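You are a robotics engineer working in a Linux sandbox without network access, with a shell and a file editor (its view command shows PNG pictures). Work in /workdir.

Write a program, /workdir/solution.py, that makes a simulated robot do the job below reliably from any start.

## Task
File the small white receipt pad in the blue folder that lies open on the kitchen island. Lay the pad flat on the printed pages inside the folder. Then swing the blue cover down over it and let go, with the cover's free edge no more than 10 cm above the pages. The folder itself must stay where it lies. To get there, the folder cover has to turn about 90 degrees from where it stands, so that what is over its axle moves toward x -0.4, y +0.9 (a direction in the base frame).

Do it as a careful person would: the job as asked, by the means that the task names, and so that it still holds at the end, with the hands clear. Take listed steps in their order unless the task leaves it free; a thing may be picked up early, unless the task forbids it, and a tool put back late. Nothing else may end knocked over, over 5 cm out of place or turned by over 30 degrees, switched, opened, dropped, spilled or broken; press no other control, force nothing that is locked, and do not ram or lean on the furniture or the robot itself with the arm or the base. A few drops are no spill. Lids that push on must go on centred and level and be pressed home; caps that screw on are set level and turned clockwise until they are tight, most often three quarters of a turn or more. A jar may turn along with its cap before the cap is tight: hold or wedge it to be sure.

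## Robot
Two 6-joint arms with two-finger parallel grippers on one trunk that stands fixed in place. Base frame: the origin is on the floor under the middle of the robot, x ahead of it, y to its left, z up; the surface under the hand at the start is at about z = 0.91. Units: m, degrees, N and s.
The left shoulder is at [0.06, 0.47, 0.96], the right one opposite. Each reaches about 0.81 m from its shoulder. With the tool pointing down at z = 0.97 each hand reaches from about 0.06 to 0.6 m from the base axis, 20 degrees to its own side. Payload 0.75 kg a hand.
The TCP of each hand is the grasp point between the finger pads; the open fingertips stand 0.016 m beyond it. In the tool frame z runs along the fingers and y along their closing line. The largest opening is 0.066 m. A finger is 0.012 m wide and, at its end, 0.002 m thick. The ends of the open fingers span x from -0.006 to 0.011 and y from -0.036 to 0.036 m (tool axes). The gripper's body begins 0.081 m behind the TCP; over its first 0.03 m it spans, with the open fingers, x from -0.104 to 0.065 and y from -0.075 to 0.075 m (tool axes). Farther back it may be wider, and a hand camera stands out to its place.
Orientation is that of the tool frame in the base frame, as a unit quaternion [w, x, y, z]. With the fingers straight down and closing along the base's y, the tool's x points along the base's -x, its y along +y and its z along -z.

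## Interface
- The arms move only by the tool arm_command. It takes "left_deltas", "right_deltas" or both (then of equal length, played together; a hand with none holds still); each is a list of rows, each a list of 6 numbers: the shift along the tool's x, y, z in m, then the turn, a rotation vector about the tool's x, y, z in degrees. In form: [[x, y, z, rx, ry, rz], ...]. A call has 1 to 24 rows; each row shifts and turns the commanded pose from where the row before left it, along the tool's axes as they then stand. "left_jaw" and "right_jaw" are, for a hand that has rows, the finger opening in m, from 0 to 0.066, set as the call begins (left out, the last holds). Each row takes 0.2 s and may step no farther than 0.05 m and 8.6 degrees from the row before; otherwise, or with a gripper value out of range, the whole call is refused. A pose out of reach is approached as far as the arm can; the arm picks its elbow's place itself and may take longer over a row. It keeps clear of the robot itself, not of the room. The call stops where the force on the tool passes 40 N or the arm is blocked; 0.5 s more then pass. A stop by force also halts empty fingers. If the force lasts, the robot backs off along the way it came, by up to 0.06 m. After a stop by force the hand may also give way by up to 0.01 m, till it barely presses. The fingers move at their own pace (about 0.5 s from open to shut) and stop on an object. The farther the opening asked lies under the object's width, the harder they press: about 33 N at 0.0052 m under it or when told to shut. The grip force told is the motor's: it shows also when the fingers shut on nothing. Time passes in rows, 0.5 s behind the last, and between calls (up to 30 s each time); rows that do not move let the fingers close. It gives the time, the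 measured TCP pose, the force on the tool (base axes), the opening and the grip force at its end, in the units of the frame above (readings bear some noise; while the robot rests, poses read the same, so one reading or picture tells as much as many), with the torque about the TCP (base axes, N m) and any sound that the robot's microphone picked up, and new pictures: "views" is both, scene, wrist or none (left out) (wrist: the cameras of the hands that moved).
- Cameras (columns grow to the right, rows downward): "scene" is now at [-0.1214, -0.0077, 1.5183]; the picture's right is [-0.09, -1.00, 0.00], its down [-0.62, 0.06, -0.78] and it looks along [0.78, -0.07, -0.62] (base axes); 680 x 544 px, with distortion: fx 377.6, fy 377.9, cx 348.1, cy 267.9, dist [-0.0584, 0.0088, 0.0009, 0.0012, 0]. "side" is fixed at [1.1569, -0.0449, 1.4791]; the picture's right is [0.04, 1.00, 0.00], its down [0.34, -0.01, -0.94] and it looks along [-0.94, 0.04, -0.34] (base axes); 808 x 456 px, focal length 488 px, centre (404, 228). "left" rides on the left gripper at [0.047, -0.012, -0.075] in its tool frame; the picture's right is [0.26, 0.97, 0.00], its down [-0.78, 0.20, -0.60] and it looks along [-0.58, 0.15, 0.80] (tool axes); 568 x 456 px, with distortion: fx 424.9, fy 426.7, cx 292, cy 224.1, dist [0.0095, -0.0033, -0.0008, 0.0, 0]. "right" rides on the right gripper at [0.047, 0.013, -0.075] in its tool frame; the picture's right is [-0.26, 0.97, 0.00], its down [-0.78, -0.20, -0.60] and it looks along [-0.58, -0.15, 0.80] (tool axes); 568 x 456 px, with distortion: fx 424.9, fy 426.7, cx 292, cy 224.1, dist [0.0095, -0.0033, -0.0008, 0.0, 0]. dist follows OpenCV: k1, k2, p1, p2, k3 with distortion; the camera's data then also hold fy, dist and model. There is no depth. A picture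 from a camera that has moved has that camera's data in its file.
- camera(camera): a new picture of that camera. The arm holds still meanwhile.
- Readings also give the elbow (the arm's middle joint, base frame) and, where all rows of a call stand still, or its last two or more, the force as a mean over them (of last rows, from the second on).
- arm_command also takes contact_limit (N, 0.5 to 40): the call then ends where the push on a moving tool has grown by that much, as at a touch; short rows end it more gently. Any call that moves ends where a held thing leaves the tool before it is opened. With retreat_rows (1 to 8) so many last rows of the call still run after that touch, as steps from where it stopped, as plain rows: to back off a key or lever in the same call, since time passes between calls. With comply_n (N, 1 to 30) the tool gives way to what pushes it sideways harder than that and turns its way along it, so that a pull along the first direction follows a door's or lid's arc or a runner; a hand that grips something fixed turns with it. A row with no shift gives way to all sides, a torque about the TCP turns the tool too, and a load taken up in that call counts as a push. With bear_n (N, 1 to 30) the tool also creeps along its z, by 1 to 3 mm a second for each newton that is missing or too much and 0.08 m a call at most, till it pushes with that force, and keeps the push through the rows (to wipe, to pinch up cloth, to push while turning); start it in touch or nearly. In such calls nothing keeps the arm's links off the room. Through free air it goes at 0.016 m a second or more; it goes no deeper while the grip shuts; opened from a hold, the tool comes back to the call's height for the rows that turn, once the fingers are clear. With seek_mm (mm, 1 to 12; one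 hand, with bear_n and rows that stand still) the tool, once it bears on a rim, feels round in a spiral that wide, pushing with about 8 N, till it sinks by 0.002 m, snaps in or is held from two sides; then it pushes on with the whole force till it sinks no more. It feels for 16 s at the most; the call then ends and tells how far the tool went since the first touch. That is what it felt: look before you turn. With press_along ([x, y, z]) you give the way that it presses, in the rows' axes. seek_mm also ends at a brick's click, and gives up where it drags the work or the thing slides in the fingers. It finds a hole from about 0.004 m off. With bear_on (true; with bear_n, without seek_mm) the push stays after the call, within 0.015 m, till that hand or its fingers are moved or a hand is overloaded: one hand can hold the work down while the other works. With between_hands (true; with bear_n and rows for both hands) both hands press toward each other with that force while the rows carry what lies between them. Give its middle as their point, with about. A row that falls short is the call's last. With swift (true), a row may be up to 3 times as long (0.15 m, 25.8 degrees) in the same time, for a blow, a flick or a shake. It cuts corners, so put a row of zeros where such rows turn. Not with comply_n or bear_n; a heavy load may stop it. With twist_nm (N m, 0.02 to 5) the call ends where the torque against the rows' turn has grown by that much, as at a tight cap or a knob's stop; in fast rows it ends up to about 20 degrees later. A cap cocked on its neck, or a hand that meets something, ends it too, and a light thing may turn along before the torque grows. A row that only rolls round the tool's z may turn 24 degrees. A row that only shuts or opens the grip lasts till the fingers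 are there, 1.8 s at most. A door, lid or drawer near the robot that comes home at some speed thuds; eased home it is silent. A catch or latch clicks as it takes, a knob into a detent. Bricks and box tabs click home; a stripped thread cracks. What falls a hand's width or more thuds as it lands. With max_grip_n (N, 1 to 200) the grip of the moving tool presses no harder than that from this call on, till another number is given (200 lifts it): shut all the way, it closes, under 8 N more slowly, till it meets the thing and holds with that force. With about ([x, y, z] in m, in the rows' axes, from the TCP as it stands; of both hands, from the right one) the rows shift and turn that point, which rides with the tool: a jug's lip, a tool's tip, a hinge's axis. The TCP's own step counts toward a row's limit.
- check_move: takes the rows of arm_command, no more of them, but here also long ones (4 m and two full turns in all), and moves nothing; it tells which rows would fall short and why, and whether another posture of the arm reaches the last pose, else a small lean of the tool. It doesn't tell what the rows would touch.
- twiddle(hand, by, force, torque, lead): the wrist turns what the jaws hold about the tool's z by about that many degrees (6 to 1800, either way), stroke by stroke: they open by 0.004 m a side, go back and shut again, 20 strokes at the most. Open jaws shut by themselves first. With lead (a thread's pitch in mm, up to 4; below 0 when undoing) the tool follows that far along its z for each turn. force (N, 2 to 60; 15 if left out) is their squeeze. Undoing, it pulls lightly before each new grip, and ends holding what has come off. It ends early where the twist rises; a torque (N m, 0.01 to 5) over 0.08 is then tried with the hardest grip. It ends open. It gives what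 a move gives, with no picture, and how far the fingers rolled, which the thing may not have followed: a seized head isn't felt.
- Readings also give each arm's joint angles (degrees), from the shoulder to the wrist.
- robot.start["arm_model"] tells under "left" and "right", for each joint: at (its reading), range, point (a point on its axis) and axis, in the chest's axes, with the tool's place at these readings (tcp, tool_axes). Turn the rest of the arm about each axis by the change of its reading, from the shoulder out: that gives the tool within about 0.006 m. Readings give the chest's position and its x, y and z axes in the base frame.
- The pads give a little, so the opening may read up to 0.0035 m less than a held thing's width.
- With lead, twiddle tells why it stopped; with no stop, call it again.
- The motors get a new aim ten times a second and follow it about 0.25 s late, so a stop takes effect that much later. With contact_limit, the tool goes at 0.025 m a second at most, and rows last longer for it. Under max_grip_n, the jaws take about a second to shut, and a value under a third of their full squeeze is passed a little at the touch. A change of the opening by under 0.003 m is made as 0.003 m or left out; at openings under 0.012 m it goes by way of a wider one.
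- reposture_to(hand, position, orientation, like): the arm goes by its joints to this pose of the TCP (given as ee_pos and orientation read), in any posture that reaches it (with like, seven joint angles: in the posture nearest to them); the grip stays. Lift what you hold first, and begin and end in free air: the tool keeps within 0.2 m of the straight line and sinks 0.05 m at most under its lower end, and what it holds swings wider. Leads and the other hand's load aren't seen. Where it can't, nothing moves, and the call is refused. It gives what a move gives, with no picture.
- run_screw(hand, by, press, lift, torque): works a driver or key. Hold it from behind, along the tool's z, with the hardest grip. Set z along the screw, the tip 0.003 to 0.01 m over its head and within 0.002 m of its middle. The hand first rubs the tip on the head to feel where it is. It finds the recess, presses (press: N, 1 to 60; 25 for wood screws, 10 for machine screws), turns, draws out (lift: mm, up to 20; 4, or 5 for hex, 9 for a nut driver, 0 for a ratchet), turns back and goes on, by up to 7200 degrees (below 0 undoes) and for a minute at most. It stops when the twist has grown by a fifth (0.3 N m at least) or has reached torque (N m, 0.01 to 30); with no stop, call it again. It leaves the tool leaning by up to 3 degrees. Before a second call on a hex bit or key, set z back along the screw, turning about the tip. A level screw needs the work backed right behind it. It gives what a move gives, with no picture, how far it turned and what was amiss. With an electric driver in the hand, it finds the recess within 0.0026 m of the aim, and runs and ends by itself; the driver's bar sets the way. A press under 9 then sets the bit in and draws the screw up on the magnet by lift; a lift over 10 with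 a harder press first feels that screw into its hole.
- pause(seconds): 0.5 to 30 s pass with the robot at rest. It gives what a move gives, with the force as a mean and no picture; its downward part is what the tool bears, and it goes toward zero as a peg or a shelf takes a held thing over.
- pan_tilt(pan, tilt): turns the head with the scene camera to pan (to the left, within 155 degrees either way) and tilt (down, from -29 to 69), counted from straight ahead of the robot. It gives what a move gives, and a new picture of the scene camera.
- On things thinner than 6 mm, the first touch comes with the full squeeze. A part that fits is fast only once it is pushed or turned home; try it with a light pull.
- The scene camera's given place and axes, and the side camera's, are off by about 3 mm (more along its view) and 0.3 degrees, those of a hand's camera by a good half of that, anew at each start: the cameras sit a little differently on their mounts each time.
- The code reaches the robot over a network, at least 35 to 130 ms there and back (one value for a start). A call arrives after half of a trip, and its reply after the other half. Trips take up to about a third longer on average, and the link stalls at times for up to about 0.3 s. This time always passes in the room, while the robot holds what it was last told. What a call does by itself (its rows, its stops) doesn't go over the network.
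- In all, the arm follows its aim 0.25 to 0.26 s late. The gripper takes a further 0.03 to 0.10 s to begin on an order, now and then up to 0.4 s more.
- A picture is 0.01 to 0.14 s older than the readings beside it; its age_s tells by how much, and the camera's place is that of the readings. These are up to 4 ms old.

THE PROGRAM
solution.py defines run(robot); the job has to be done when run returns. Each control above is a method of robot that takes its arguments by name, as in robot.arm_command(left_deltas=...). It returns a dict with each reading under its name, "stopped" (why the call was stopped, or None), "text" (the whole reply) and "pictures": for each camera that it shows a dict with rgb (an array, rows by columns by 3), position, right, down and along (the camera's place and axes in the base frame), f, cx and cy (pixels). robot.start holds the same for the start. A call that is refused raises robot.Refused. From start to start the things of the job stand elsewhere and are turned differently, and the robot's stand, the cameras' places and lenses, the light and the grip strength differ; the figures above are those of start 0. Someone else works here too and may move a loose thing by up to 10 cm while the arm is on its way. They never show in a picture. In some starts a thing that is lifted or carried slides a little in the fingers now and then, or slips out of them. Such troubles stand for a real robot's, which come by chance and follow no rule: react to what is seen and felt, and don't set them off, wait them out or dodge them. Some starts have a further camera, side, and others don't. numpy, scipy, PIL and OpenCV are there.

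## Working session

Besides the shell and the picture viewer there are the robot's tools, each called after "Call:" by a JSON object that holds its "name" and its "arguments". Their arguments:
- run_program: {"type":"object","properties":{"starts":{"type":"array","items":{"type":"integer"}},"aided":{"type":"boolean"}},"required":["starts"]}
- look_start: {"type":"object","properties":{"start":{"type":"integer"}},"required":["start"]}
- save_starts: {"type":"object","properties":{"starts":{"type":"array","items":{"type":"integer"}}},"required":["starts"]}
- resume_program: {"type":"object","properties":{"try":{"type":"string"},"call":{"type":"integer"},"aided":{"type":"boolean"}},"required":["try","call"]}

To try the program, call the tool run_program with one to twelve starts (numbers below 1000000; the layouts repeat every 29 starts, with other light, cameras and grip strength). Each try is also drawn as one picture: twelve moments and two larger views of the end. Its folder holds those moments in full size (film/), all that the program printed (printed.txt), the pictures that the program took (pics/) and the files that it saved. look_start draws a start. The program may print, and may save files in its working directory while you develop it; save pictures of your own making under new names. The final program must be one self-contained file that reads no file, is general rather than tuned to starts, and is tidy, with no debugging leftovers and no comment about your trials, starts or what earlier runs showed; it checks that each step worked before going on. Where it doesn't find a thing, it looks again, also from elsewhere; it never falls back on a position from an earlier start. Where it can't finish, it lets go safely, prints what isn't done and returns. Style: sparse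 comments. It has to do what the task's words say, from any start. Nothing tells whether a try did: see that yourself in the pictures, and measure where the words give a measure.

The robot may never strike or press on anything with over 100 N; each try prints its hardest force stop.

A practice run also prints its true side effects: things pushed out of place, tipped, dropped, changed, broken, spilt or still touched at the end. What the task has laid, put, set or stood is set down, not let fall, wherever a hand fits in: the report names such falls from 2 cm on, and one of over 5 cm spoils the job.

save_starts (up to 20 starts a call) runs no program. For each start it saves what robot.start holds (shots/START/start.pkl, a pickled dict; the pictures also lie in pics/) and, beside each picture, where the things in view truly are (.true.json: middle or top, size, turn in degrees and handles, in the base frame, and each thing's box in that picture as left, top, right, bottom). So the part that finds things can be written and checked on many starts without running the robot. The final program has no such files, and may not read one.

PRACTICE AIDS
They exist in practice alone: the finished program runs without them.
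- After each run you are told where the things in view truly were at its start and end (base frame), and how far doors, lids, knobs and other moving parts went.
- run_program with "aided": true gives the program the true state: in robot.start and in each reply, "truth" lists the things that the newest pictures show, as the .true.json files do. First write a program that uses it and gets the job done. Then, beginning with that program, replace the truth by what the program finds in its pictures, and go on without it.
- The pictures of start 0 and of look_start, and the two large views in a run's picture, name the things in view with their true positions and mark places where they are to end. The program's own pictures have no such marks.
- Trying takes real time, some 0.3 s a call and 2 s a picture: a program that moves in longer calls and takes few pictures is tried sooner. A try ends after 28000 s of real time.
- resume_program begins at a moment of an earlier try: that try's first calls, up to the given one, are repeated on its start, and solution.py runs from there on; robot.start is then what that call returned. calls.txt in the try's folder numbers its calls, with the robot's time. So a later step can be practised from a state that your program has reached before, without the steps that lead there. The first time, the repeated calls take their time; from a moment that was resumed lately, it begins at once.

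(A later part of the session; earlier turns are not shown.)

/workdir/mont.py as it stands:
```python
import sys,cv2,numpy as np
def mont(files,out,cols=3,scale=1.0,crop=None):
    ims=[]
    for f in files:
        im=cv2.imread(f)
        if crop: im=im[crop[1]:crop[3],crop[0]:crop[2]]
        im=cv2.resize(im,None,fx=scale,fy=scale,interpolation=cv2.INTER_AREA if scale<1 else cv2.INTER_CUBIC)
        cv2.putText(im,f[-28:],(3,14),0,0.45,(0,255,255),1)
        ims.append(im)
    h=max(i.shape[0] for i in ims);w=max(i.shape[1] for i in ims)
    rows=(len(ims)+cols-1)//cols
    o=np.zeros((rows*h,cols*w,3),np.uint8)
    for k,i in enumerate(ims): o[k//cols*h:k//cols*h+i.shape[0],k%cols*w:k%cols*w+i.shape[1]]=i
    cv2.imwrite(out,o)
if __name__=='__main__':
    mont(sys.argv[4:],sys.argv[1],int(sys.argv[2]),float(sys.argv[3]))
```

View /workdir/pics/m1.jpg

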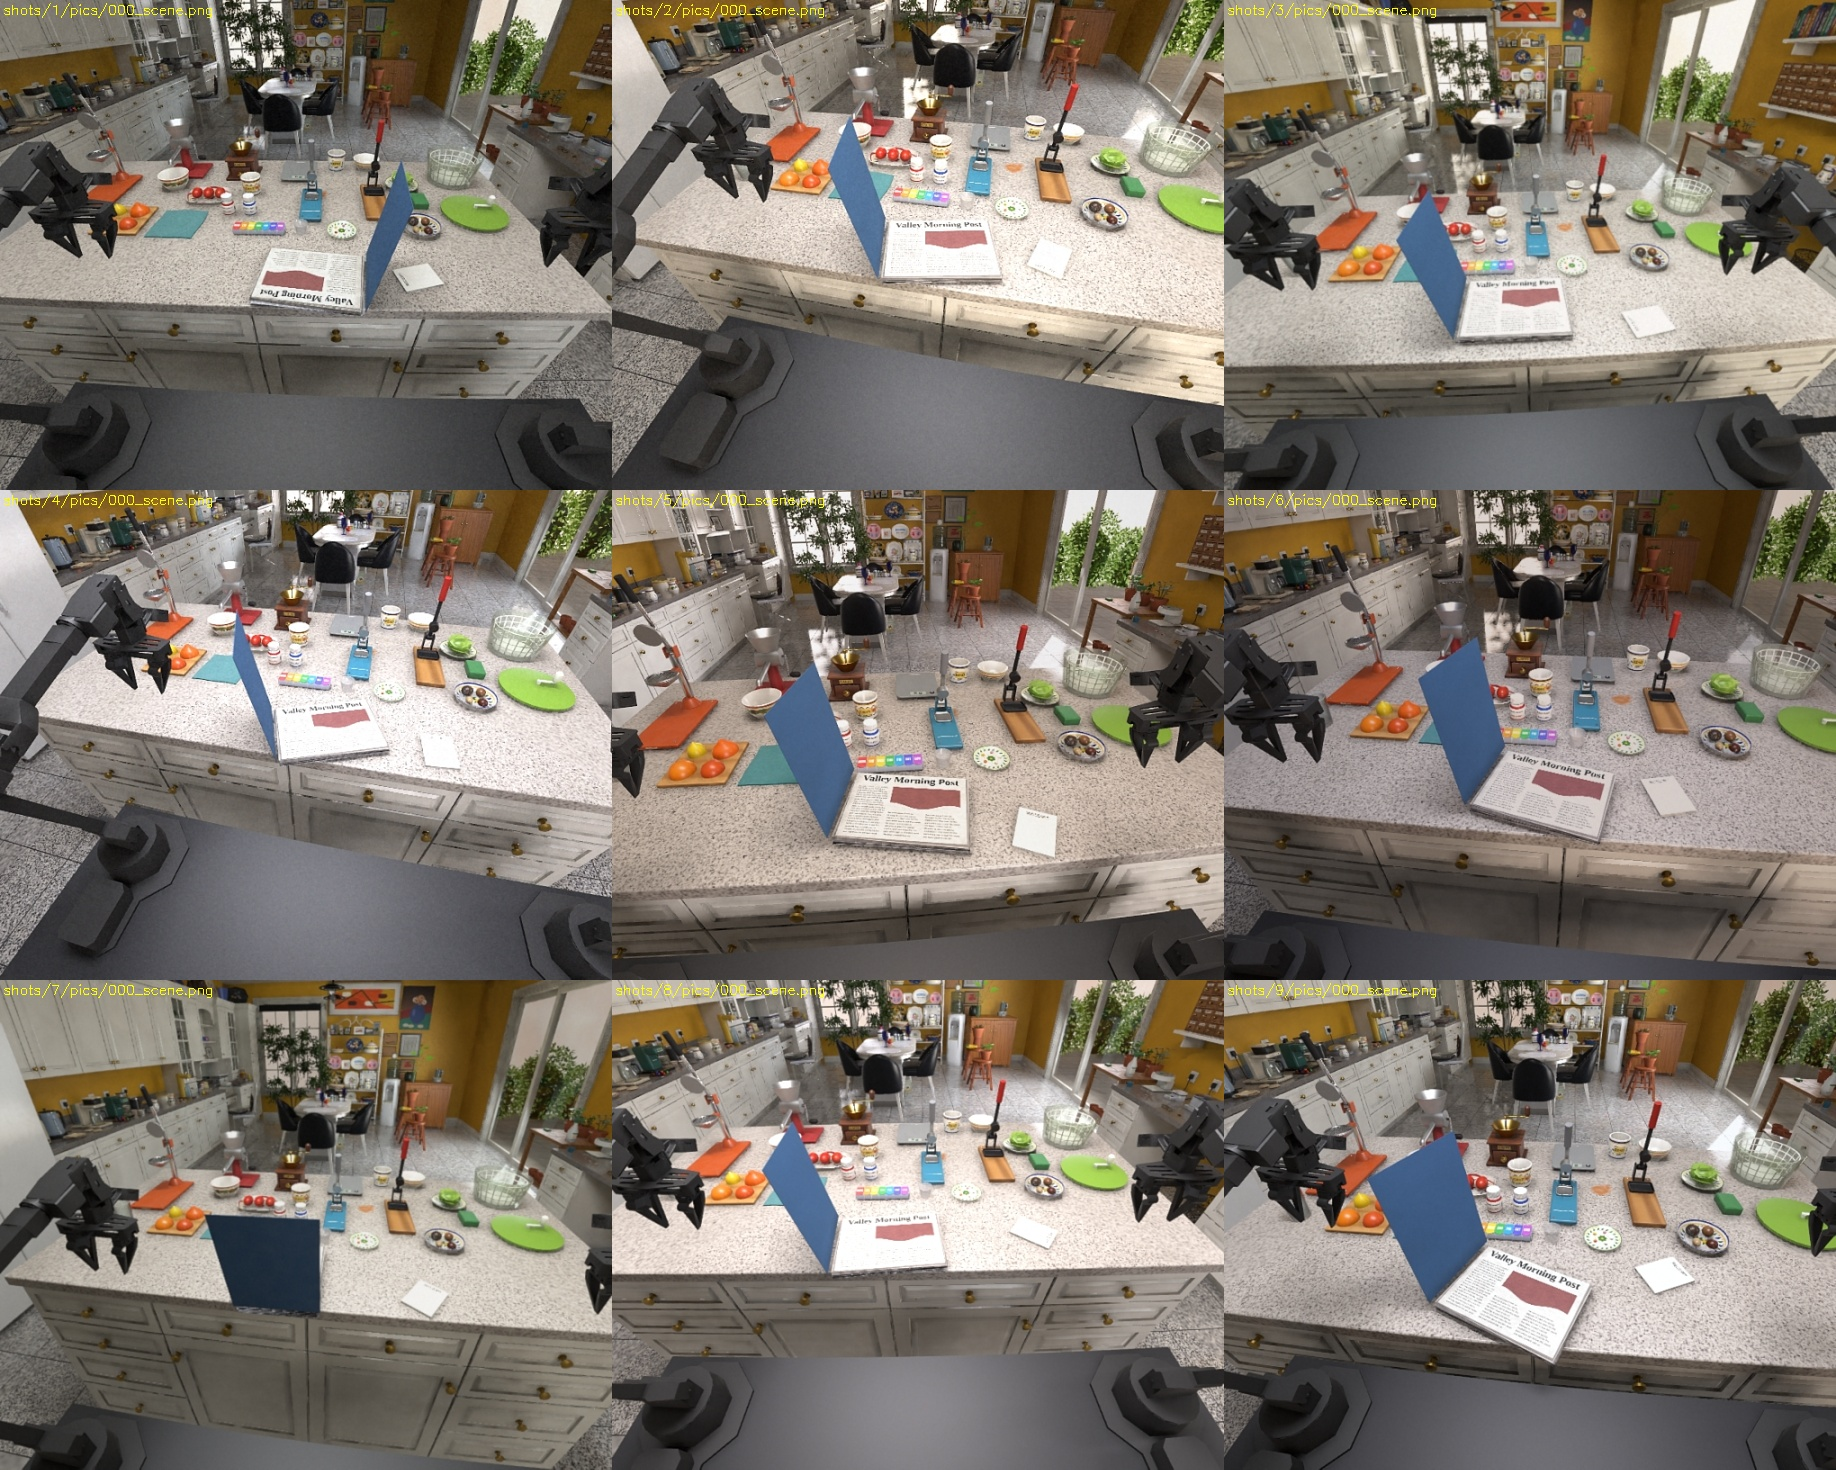

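View /workdir/pics/m2.jpg

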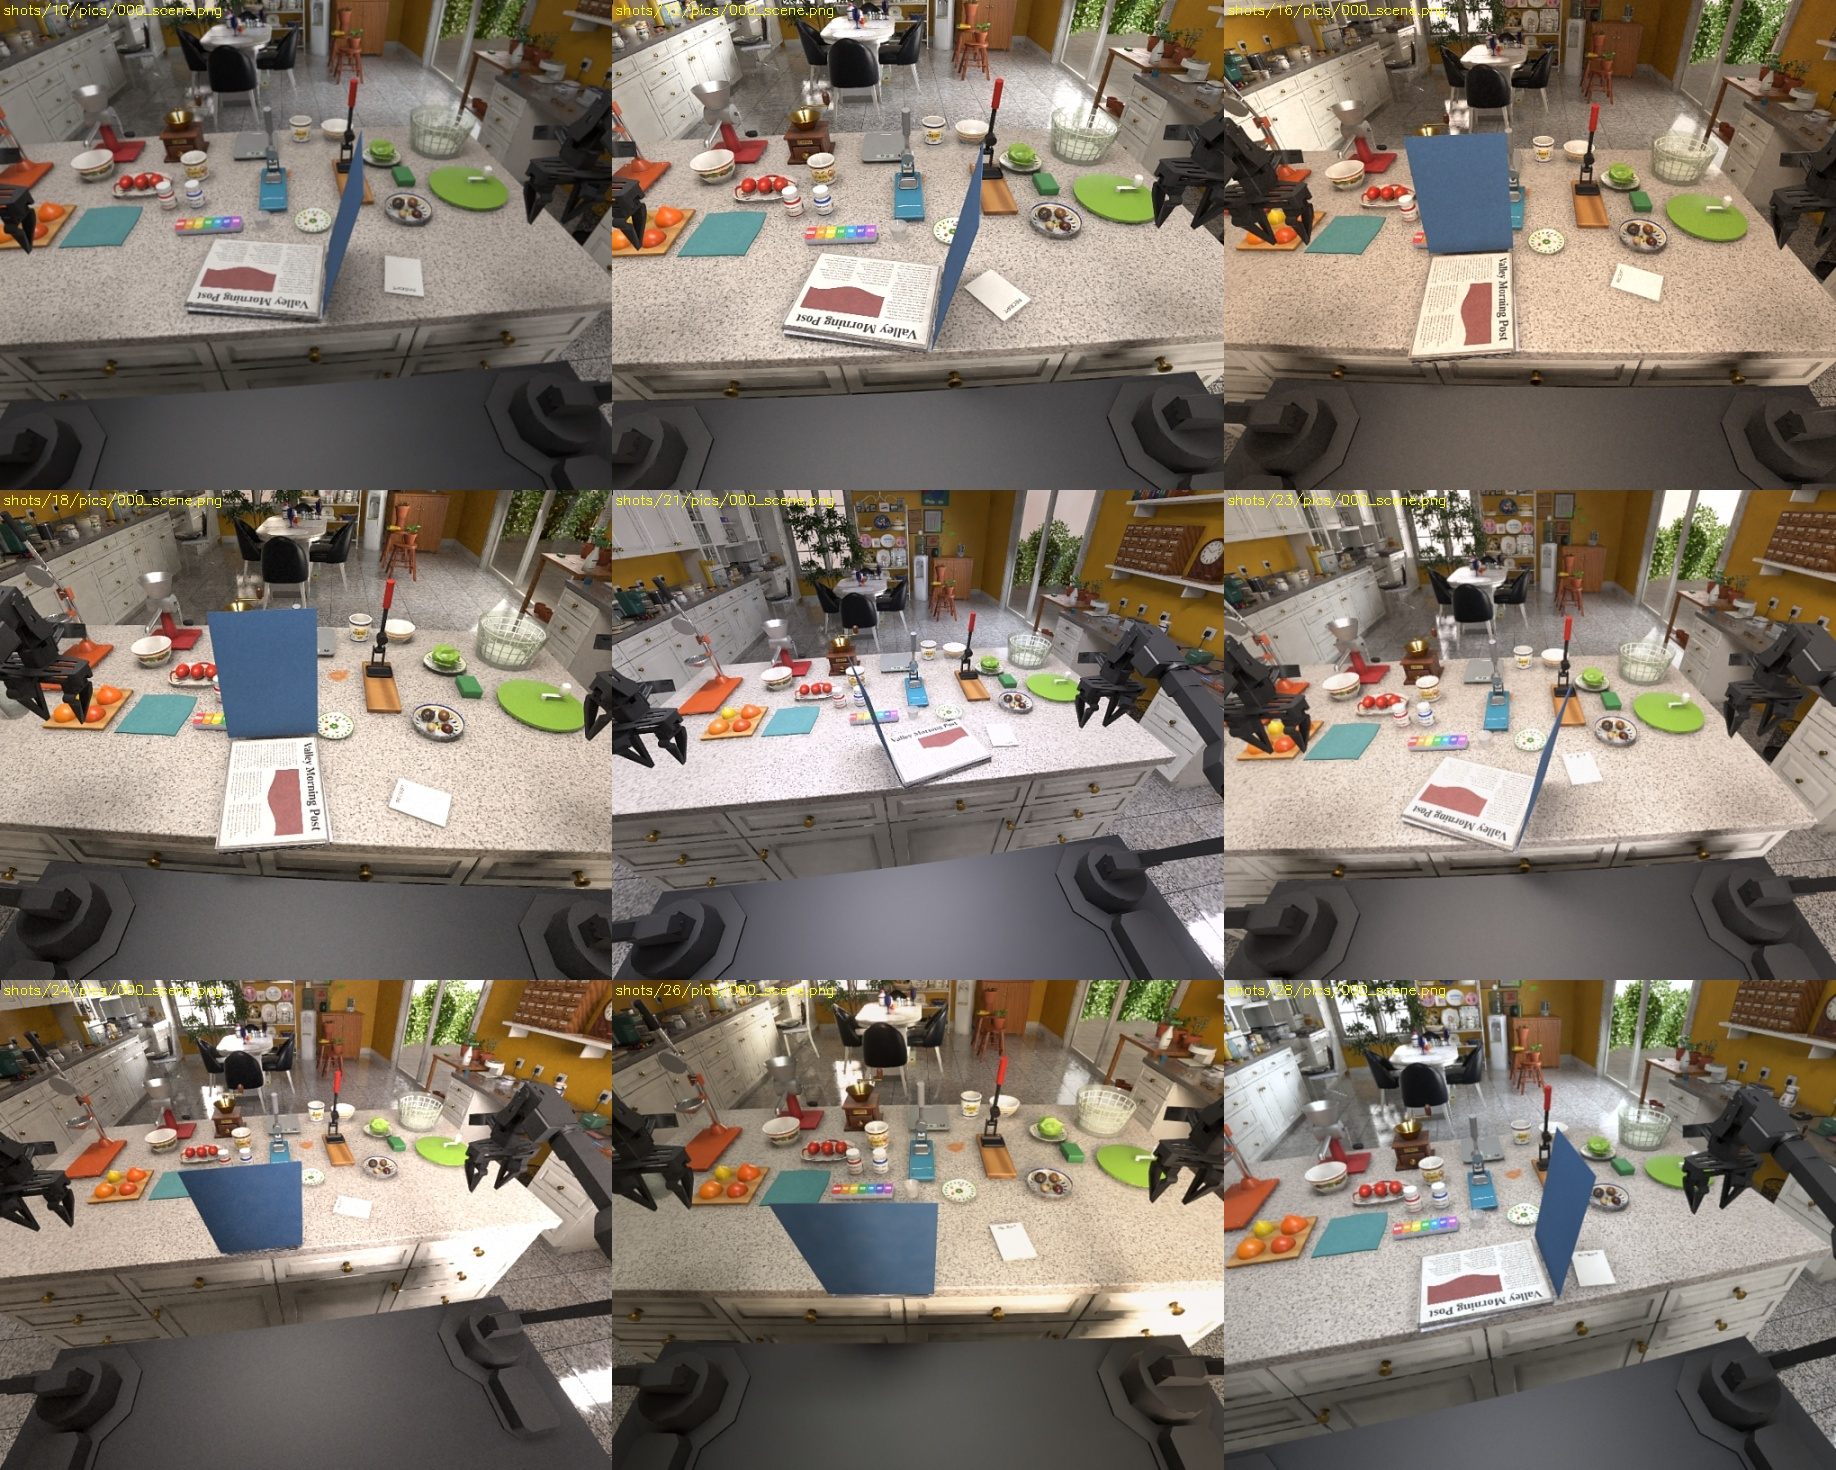

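```bash
cd /workdir; mkdir -p dev; cat > dev/base0.py <<'E'
import numpy as np, cv2, pickle
from scipy.spatial.transform import Rotation as Rot
np.set_printoptions(precision=4,suppress=True,linewidth=160)
def qm(q): return Rot.from_quat([q[1],q[2],q[3],q[0]]).as_matrix()
def down(yaw): return Rot.from_euler('z',yaw,degrees=True).as_matrix()@np.diag([-1.,1,-1])
class A:
    def __init__(s,robot,h):
        s.r=robot;s.h=h;s.last=robot.start;s.p,s.R=s.meas()
    def meas(s): return np.array(s.last[s.h+'_ee_pos']),qm(s.last[s.h+'_orientation'])
    def go(s,p,R=None,step=.04,hold=0,jaw=None,tag='',**k):
        R=s.R if R is None else R;p=np.array(p,float)
        rv=Rot.from_matrix(s.R.T@R).as_rotvec()
        n=int(max(1,np.ceil(np.linalg.norm(p-s.p)/step),np.ceil(np.degrees(np.linalg.norm(rv))/8)))
        rows=[];Rc=s.R
        for i in range(n):
            rows.append([float(x) for x in [*(Rc.T@(p-s.p)/n),*np.degrees(rv/n)]]);Rc=Rc@Rot.from_rotvec(rv/n).as_matrix()
        rows+=[[0.]*6]*hold
        if jaw is not None:k[s.h+'_jaw']=jaw
        for i in range(0,len(rows),24):
            s.last=s.r.arm_command(**{s.h+'_deltas':rows[i:i+24]},**k)
        s.p,s.R=p,R
        m,M=s.meas()
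        print(tag,'t',s.last['time_s'],'cmd',p,'err',(m-p)*1000,'rot',np.degrees(Rot.from_matrix(M@R.T).as_rotvec()).round(1),'F',s.last[s.h+'_wrist_force'],'gap',s.last[s.h+'_finger_gap'],s.last['stopped'])
        return s.last
def thing(r,n):
    t=r['truth']
    if isinstance(t,dict): t=t.get('things',t)
    for x in t:
        if x['name']==n:return x
E
cat dev/base0.py > solution.py; cat >> solution.py <<'E'
def run(robot):
    print(type(robot.start['truth']))
    pad=thing(robot.start,'receipt pad');print(pad)
    a=A(robot,'right')
    c=np.array(pad['centre'])
    r=a.go([c[0],c[1],1.05],down(0),views='both',jaw=0.05)
    print(r['text'])
    a.go(a.p);a.go(a.p)
    a.go([c[0],c[1],0.96],views='both')
    for z in np.arange(0.95,0.915,-0.003):
        a.go([c[0],c[1],z],hold=2)
    r=a.go(a.p,views='both');print(thing(r,'receipt pad'))
    for k in range(3):
        r=a.go(a.p+[-.02,0,0],step=.01,views='both');print(thing(r,'receipt pad'))
    r=a.go(a.p,down(30),views='both');print(thing(r,'receipt pad'))
    r=a.go(a.p+[0,0,.08],views='both');print(thing(r,'receipt pad'))
    print(robot.check_move(right_deltas=[[0,0,-.1,0,0,0],[-.7,0,0,0,0,0]])['text'])
E
```

```text
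(no output)
```

Call:
{"name": "run_program", "arguments": {"starts": [3], "aided": true}}

```text
start 3: the program ran to its end; ended at 25 s after 23 calls; force stops 1, the hardest at 40 N; side effects: none; picture: runs/003_start3/film.png
truly, at the start (base frame, m): receipt pad middle [0.363, -0.34, 0.914], turned 10.0 degrees; blue folder middle [0.429, 0.03, 0.923], turned -90.0 degrees; folder cover middle [0.428, 0.214, 1.092], turned to 100.0 degrees (shut 0.0, open 170.0); blood orange half middle [0.62, 0.527, 0.939], turned -90.0 degrees; chestnut middle [0.618, -0.473, 0.924], turned -90.0 degrees; hickory nut middle [0.617, -0.428, 0.924], turned -90.0 degrees; orange half middle [0.62, 0.613, 0.941], turned -90.0 degrees; nut dish middle [0.64, -0.45, 0.922], turned -90.0 degrees; walnut middle [0.663, -0.472, 0.929], turned -90.0 degrees; black walnut middle [0.662, -0.427, 0.931], turned -90.0 degrees; dish cloth middle [0.653, 0.348, 0.913], its own corners [[0.564, 0.441, 0.913], [0.559, 0.264, 0.913], [0.736, 0.257, 0.913], [0.742, 0.434, 0.913]], 100% lying open; maple board middle [0.665, 0.57, 0.917], turned -90.0 degrees
truly, at the end (base frame, m): receipt pad middle [0.316, -0.34, 0.914], turned 13.0 degrees; blue folder middle [0.429, 0.03, 0.923], turned -90.0 degrees; folder cover middle [0.428, 0.214, 1.092], turned to 100.0 degrees (shut 0.0, open 170.0); island pill drawer middle [0.468, -0.242, 0.771], slid to 0.0 (shut 0.0, open 0.368); hickory nut middle [0.617, -0.428, 0.924], turned -90.0 degrees; tablet middle [0.595, -0.173, 0.917], turned -90.0 degrees; chestnut middle [0.618, -0.473, 0.924], turned -90.0 degrees; tablet middle [0.62, -0.191, 0.917], turned -90.0 degrees; nut dish middle [0.64, -0.45,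 0.922], turned -90.0 degrees; tablet middle [0.605, -0.144, 0.917], turned -90.0 degrees; tablet saucer middle [0.62, -0.165, 0.915], turned -90.0 degrees; black walnut middle [0.662, -0.427, 0.931], turned -90.0 degrees; blood orange half middle [0.62, 0.527, 0.939], turned -90.0 degrees; walnut middle [0.663, -0.472, 0.929], turned -90.0 degrees; orange half middle [0.62, 0.613, 0.941], turned -90.0 degrees; dish cloth middle [0.653, 0.348, 0.913], its own corners [[0.564, 0.441, 0.913], [0.559, 0.264, 0.913], [0.736, 0.257, 0.913], [0.742, 0.434, 0.913]], 100% lying open
truly, parts that move: folder cover turns from 0 (shut) to 170 (open) degrees: 100 at the start, 100 to 100 on the way, 100 at the end; island pill drawer slides from 0 (shut) to 368 (open) mm: 0 at the start, 0 to 0 on the way, 0 at the end; island tool top drawer slides from 0 (shut) to 368 (open) mm: 0 at the start, 0 to 0 on the way, 0 at the end
0.1, 5.5] gap 0.0501 None
 t 12.4 cmd [ 0.363 -0.34   0.932] err [ 1.9 -0.2  3.9] rot [-0.1 -0.5  0.2] F [2.2, 1.3, 6.7] gap 0.0501 None
 t 13.6 cmd [ 0.363 -0.34   0.929] err [2.2 0.1 5.3] rot [-0.1 -0.6  0.1] F [5.3, 2.1, 13.4] gap 0.0501 None
 t 14.7 cmd [ 0.363 -0.34   0.926] err [2.5 0.1 8.3] rot [ 0.  -0.8  0. ] F [3.5, 2.0, 22.6] gap 0.0501 None
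 t 15.9 cmd [ 0.363 -0.34   0.923] err [ 2.7  0.1 11.2] rot [ 0.1 -1.1 -0.2] F [1.5, 1.2, 27.1] gap 0.0501 None
 t 17.0 cmd [ 0.363 -0.34   0.92 ] err [ 3.1 -0.1 14.4] rot [ 0.2 -1.5 -0.2] F [0.5, 1.1, 34.3] gap 0.0504 None
 t 18.1 cmd [ 0.363 -0.34   0.917] err [ 3.3  0.  17.7] rot [ 0.3 -1.8 -0.5] F [2.2, 0.4, 6.4] gap 0.0501 stopped in row 3 (right hand): the force on the tool passed its limit at 40 N (the readings are from after the stop); the commanded pose is now the measured one
 t 18.9 cmd [ 0.363 -0.34   0.917] err [ 3.2  0.  17.7] rot [ 0.2 -1.8 -0.5] F [1.7, 0.4, 5.0] gap 0.0501 None
{'name': 'receipt pad', 'centre': [0.364, -0.34, 0.914], 'size': [0.09, 0.12, 0.008], 'yaw': 10.0, 'tilt': 0, 'foot_top_z': [0.91, 0.918]}
 t 20.1 cmd [ 0.343 -0.34   0.917] err [ 7.1 -0.1 17.9] rot [ 0.2 -2.1 -0.2] F [14.5, 3.3, 7.0] gap 0.0501 None
{'name': 'receipt pad', 'centre': [0.348, -0.34, 0.914], 'size': [0.09, 0.12, 0.008], 'yaw': 10.0, 'tilt': 0, 'foot_top_z': [0.91, 0.918]}
 t 21.2 cmd [ 0.323 -0.34   0.917] err [ 7.7 -0.1 17.9] rot [ 0.3 -2.3 -0.3] F [13.7, 4.0, 6.6] gap 0.0501 None
{'name': 'receipt pad', 'centre': [0.329, -0.34, 0.914], 'size': [0.09, 0.12, 0.008], 'yaw': 10.0, 'tilt': 0, 'foot_top_z': [0.91, 0.918]}
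 t 22.4 cmd [ 0.303 -0.34   0.917] err [ 8.2 -0.2 17.8] rot [ 0.3 -2.6 -0.2] F [13.9, 5.2, 8.5] gap 0.0498 None
{'name': 'receipt pad', 'centre': [0.309, -0.34, 0.914], 'size': [0.09, 0.12, 0.008], 'yaw': 10.0, 'tilt': 0, 'foot_top_z': [0.91, 0.918]}
 t 23.8 cmd [ 0.303 -0.34   0.917] err [ 4.   1.  17.7] rot [ 0.4 -1.9 -1. ] F [0.8, 3.0, 3.8] gap 0.0498 None
{'name': 'receipt pad', 'centre': [0.316, -0.339, 0.914], 'size': [0.09, 0.12, 0.008], 'yaw': 13.0, 'tilt': 0, 'foot_top_z': [0.91, 0.918]}
 t 24.9 cmd [ 0.303 -0.34   0.997] err [-1.8 -1.5  9. ] rot [-0.3 -0.8 -0.8] F [1.1, -0.8, -8.4] gap 0.0501 None
{'name': 'receipt pad', 'centre': [0.316, -0.34, 0.914], 'size': [0.09, 0.12, 0.008], 'yaw': 13.0, 'tilt': 0, 'foot_top_z': [0.91, 0.918]}
right hand would fall short: row 2 (row 2: the arm is stretched; short by 0.48 m and 0.0 degrees; no clear posture reaches the last pose from here)
```

```bash
cd /workdir; ls runs runs/003_start3 runs/003_start3/*/; head -c 4000 runs/003_start3/printed.txt; head -5 runs/003_start3/calls.txt
```

```text
runs:
003_start3

runs/003_start3:
calls.txt
film
film.png
pics
printed.txt
solution.py

runs/003_start3/film/:
00_0s.png
01_2s.png
02_4s.png
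03_10s.png
04_16s.png
05_19s.png
06_20s.png
07_21s.png
08_22s.png
09_24s.png
10_25s.png
11_25s.png

runs/003_start3/pics/:
000_left.json
000_left.png
000_right.json
000_right.png
000_scene.json
000_scene.png
000_side.json
000_side.png
001_right.json
001_right.png
001_scene.json
001_scene.png
004_right.json
004_right.png
004_scene.json
004_scene.png
019_right.json
019_right.png
019_scene.json
019_scene.png
020_right.json
020_right.png
020_scene.json
020_scene.png
021_right.json
021_right.png
021_scene.json
021_scene.png
022_right.json
022_right.png
022_scene.json
022_scene.png
023_right.json
023_right.png
023_scene.json
023_scene.png
024_right.json
024_right.png
024_scene.json
024_scene.png
<class 'list'>
{'name': 'receipt pad', 'centre': [0.363, -0.34, 0.914], 'size': [0.09, 0.12, 0.008], 'yaw': 10.0, 'tilt': 0, 'foot_top_z': [0.91, 0.918]}
 t 1.6 cmd [ 0.363 -0.34   1.05 ] err [-0.3 -2.7  4.3] rot [-0.2 -0.5  0.1] F [-0.2, -0.6, 4.3] gap 0.0501 None
time_s: 1.6
left_ee_pos: [0.3003, 0.4697, 1.1575]
left_orientation: [-0.003, -0.002, 1.0, -0.001]
left_wrist_force: [-0.1, -0.8, -1.2]
left_torque: [0.02, -0.31, 0.02]
left_finger_gap: 0.0661
left_gripper_force: 0.1
left_joint angles: [0.0, -19.3, 0.0, 90.9, 0.1, 108.9, 0.1]
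left_elbow: [0.017, 0.47, 1.263]
right_ee_pos: [0.3627, -0.3427, 1.0543]
right_orientation: [0.004, -0.001, 1.0, -0.002]
right_wrist_force: [-0.2, -0.6, 4.3]
right_torque: [-0.09, 0.38, 0.04]
right_finger_gap: 0.0501
right_gripper_force: 0.0
right_joint angles: [23.0, -6.1, 0.0, 98.0, -0.3, 87.8, 22.8]
right_elbow: [0.0849, -0.4591, 1.2651]
right joints allow a turn about the tool's z of: [150.0, -190.0]
chest position: [-0.0, -0.0001, 0.96]
chest axes: [[1.0, 0.0, 0.0], [0.0, 1.0, 0.0], [0.0, 0.0, 1.0]]
head pan, tilt: [-3.0, 34.2]
 t 2.4 cmd [ 0.363 -0.34   1.05 ] err [-0.2 -1.3  3.4] rot [-0.2 -0.3  0.1] F [0.2, -1.7, 3.6] gap 0.0501 None
 t 3.1 cmd [ 0.363 -0.34   1.05 ] err [-0.2 -1.3  3.4] rot [-0.2 -0.3  0.1] F [-1.3, -2.3, 3.4] gap 0.0501 None
 t 4.3 cmd [ 0.363 -0.34   0.96 ] err [ 1.6 -0.1  6.2] rot [-0.1 -0.5  0.1] F [2.2, -0.3, 6.3] gap 0.0501 None
 t 5.5 cmd [ 0.363 -0.34   0.95 ] err [ 0.4 -0.7  3.6] rot [-0.1 -0.5  0.1] F [1.7, 0.7, 7.4] gap 0.0501 None
 t 6.6 cmd [ 0.363 -0.34   0.947] err [ 0.8 -0.6  3.6] rot [-0.1 -0.5  0.2] F [1.3, 0.3, 6.7] gap 0.0501 None
 t 7.8 cmd [ 0.363 -0.34   0.944] err [ 1.6 -0.5  4.6] rot [-0.1 -0.5  0.2] F [2.0, 1.3, 6.8] gap 0.0501 None
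 t 8.9 cmd [ 0.363 -0.34   0.941] err [ 1.2 -0.4  2.7] rot [-0.2 -0.3  0.2] F [2.5, 2.3, 5.9] gap 0.0501 None
 t 10.1 cmd [ 0.363 -0.34   0.938] err [ 1.6 -0.2  3.8] rot [-0.1 -0.5  0.2] F [2.0, 0.5, 6.5] gap 0.0501 None
 t 11.2 cmd [ 0.363 -0.34   0.935] err [ 1.5 -0.2  3.2] rot [-0.1 -0.5  0.2] F [1.6, 0.1, 5.5] gap 0.0501 None
 t 12.4 cmd [ 0.363 -0.34   0.932] err [ 1.9 -0.2  3.9] rot [-0.1 -0.5  0.2] F [2.2, 1.3, 6.7] gap 0.0501 None
 t 13.6 cmd [ 0.363 -0.34   0.929] err [2.2 0.1 5.3] rot [-0.1 -0.6  0.1] F [5.3, 2.1, 13.4] gap 0.0501 None
 t 14.7 cmd [ 0.363 -0.34   0.926] err [2.5 0.1 8.3] rot [ 0.  -0.8  0. ] F [3.5, 2.0, 22.6] gap 0.0501 None
 t 15.9 cmd [ 0.363 -0.34   0.923] err [ 2.7  0.1 11.2] rot [ 0.1 -1.1 -0.2] F [1.5, 1.2, 27.1] gap 0.0501 None
 t 17.0 cmd [ 0.363 -0.34   0.92 ] err [ 3.1 -0.1 14.4] rot [ 0.2 -1.5 -0.2] F [0.5, 1.1, 34.3] gap 0.0504 None
 t 18.1 cmd [ 0.363 -0.34   0.917] err [ 3.3  0.  17.7] rot [ 0.3 -1.8 -0.5] F [2.2, 0.4, 6.4] gap 0.0501 stopped in row 3 (right hand): the force on the tool passed its limit at 40 N (the readings are from after the stop); the commanded pose is now the measured one
 t 18.9 cmd [ 0.363 -0.34   0.917] err [ 3.2  0.  17.7] rot [ 0.2 -1.8 -0.5] F [1.7, 0.4, 5.0] gap 0.0501 None
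{'name': 'receipt pad', 'centre': [0.364, -0.34, 0.914], 'size': [0.09, 0.12, 0.008], 'yaw': 10.0, 'tilt': 0, 'foot_top_z': [0.91, 0.918]}
 t 20.1 cmd [ 0.343 -0.34   0.917] err [ 7.1 -0.1 17.9] rot [ 0.2 -2.1 -0.2] F [14.5, 3.3, 7.0] gap 0.0501 None
{'name': 'receipt pad', 'centre': [0.348, -0.34, 0.914], 'size': [0.09, 0.12, 0.008], 'yaw': 10.0, 'tilt': 0, 'foot_top_z': [0.91, 0.918]}
 t 21.2 cmd [ 0.323 -0.34   0.917] err [ 7.7 -0.1 17.9] rot [ 0.3 -2.3 -0.3] F [13.7, 4.0, 6.6] gap 0.0501 None
{'name': 'receipt pad', 'centre': [0.329, -0.34, 0.914], 'size': [0.09, 0.12, 0.008], 'yaw': 10.0, 'tilt': 0, 'foot_top_z': [0.91, 0.918]}
 t 22.4 cmd [ 0.303 -0.34   0.917] err [ 8.2 -0.2 17.8] rot [ 0.3 -2.6 -0.2] F [13.9, 5.2, 8.5] gap 0.0498 None
{'name': 'receipt pad', 'centre': [0.309, -0.34, 0.914], 'size': [0.09, 0.12, 0.008], 'yaw': 10.0, 'tilt': 0, 'foot_top_z': [0.91, 0.918]}
 t 23.8 cmd [ 0.303 -0.34   0.917] err [ 4.   1.  17.7] rot [ 0.4 -1.9 -1. ] F [0.8, 3.0, 3.8] gap 01 1.6 s arm_command
2 2.4 s arm_command
3 3.1 s arm_command
4 4.3 s arm_command
5 5.5 s arm_command
```

View /workdir/runs/003_start3/film.png

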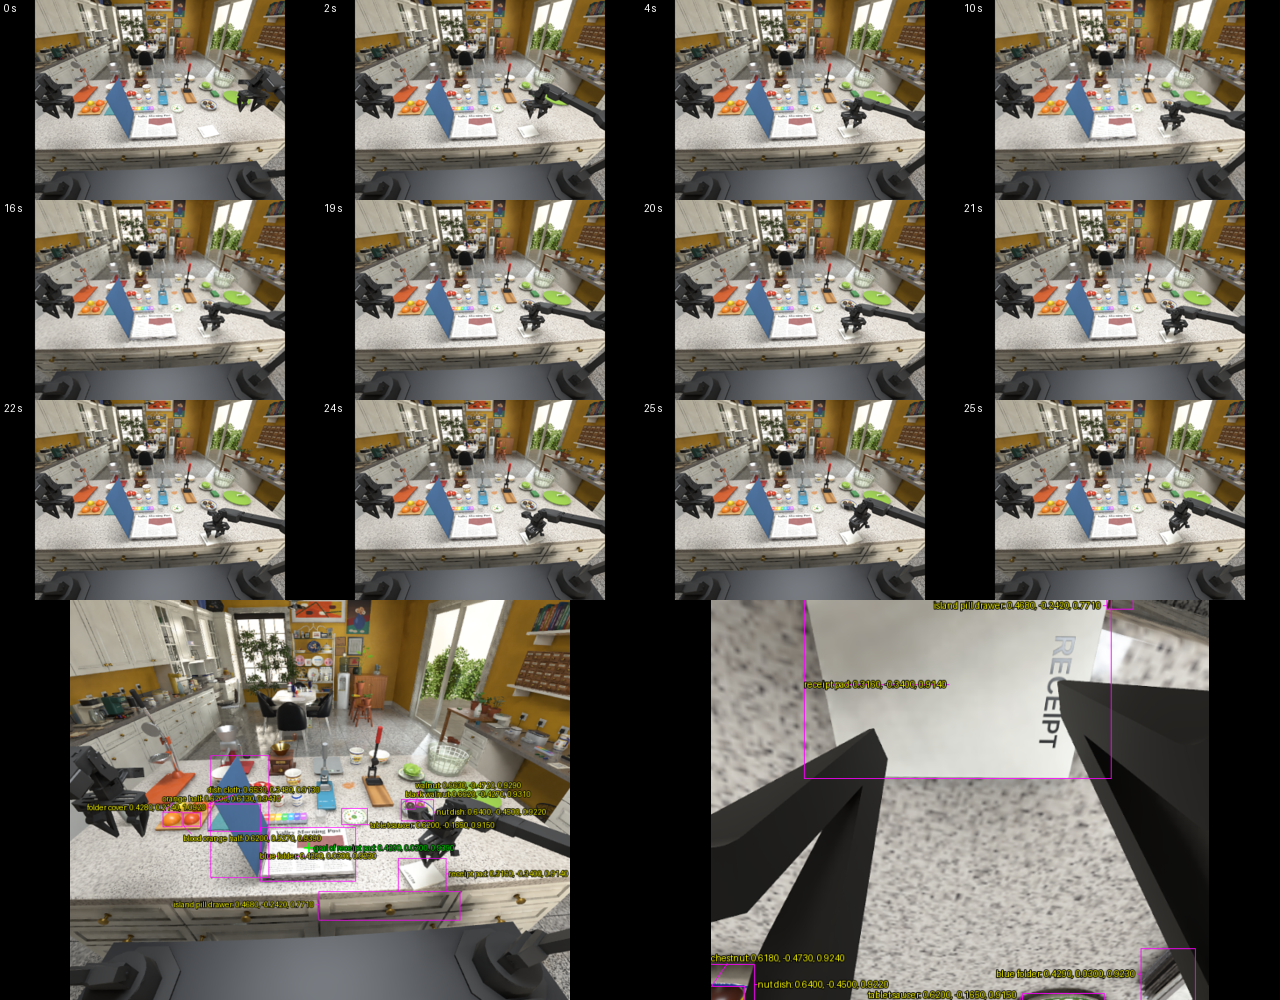

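```bash
cd /workdir; cat > dev/ut.py <<'E'
import json,glob,pickle,numpy as np,cv2
def load(s):
    d=pickle.load(open(f'/workdir/shots/{s}/start.pkl','rb'));th={}
    for f in glob.glob(f'/workdir/shots/{s}/pics/*.true.json'):
        for t in json.load(open(f))['things']: th[t['name']]=t
    return d,th
def loadpic(path):
    c=json.load(open(path[:-4]+'.json'));c['rgb']=cv2.imread(path)[:,:,::-1].copy();return c
def proj(c,P):
    d=np.asarray(P,float)-c['position'];z=d@c['along'];x=d@c['right']/z;y=d@c['down']/z
    k=c.get('dist') if c.get('dist') is not None else [0]*5;r=x*x+y*y;g=1+k[0]*r+k[1]*r*r
    return np.stack([c['cx']+c['f']*(x*g+2*k[2]*x*y+k[3]*(r+2*x*x)),c['cy']+c.get('fy',c['f'])*(y*g+k[2]*(r+2*y*y)+2*k[3]*x*y)],-1)
def ortho(c,z,x=(0,0.9),y=(-.8,.7),res=.002):
    X,Y=np.meshgrid(np.arange(x[1],x[0],-res),np.arange(y[1],y[0],-res),indexing='ij')
    uv=proj(c,np.stack([X,Y,X*0+z],-1)).astype(np.float32)
    return cv2.remap(c['rgb'],uv[...,0],uv[...,1],cv2.INTER_LINEAR)
E
cat > dev/t1.py <<'E'
from ut import *
ims=[]
for s in (0,7,21,24):
    d,th=load(s);c=d['pictures']['scene']
    if s==0:print({k:(v if k!='rgb' else v.shape) for k,v in c.items()});print({k:(v if k!='rgb' else v.shape) for k,v in d['pictures']['side'].items()})
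    o=ortho(c,.91)[:,:,::-1].copy()
    for x in np.arange(0,.9,.1): cv2.line(o,(0,int((.9-x)/.002)),(750,int((.9-x)/.002)),(0,255,0),1)
    for y in np.arange(-.8,.7,.1): cv2.line(o,(int((.7-y)/.002),0),(int((.7-y)/.002),450),(0,255,0) if abs(y)>.01 else (0,0,255),1)
    ims.append(o)
cv2.imwrite('../pics/o.jpg',np.vstack([np.hstack(ims[:2]),np.hstack(ims[2:])]))
for s in range(29):
    d,th=load(s);n=np.array(th['nut dish']['centre'][:2]);m=np.array(th['maple board']['centre'][:2]) if 'maple board' in th else None
    a=np.radians(th['nut dish']['yaw']+90)
    if m is not None: a=np.arctan2(*(m-n)[::-1])-np.arctan2(1.02,.025)
    R=np.array([[np.cos(a),-np.sin(a)],[np.sin(a),np.cos(a)]]);t=n-R@[.59,-.5]
    inv=lambda p:(R.T@(np.array(p[:2])-t)).round(3)
    print(s,round(np.degrees(a),1),t.round(3),'pad',inv(th['receipt pad']['centre']),'fold',inv(th['blue folder']['centre']),round(th['blue folder']['yaw']-np.degrees(a)),'rsh',inv([.06,-.47]),d['pictures']['scene']['f'],d['pictures']['scene']['rgb'].shape)
E
cd dev; python3 t1.py; cd ..; python3 mont.py pics/m1.jpg 2 1.0 shots/{21,24}/pics/000_side.png runs/003_start3/pics/019_{scene,right}.png
```

```text
{'position': array([-0.1214, -0.0077,  1.5183]), 'right': array([-0.0887, -0.9961,  0.    ]), 'down': array([-0.6214,  0.0553, -0.7815]), 'along': array([ 0.7785, -0.0693, -0.6239]), 'f': 377.6, 'cx': 348.1, 'cy': 267.9, 'fy': 377.9, 'dist': array([-0.0584,  0.0088,  0.0009,  0.0012,  0.    ]), 'model': 'radial', 'age_s': 0.037, 'rgb': (544, 680, 3)}
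{'position': array([ 1.1569, -0.0449,  1.4791]), 'right': array([0.04  , 0.9992, 0.    ]), 'down': array([ 0.3354, -0.0134, -0.942 ]), 'along': array([-0.9412,  0.0377, -0.3356]), 'f': 488.3, 'cx': 404.0, 'cy': 228.0, 'age_s': 0.046, 'rgb': (456, 808, 3)}
0 0.0 [0. 0.] pad [ 0.296 -0.246] fold [0.348 0.016] 112 rsh [ 0.06 -0.47] 377.6 (544, 680, 3)Traceback (most recent call last):
  File "/workdir/dev/t1.py", line 12, in <module>
    d,th=load(s);n=np.array(th['nut dish']['centre'][:2]);m=np.array(th['maple board']['centre'][:2]) if 'maple board' in th else None
                            ~~^^^^^^^^^^^^
KeyError: 'nut dish'
```

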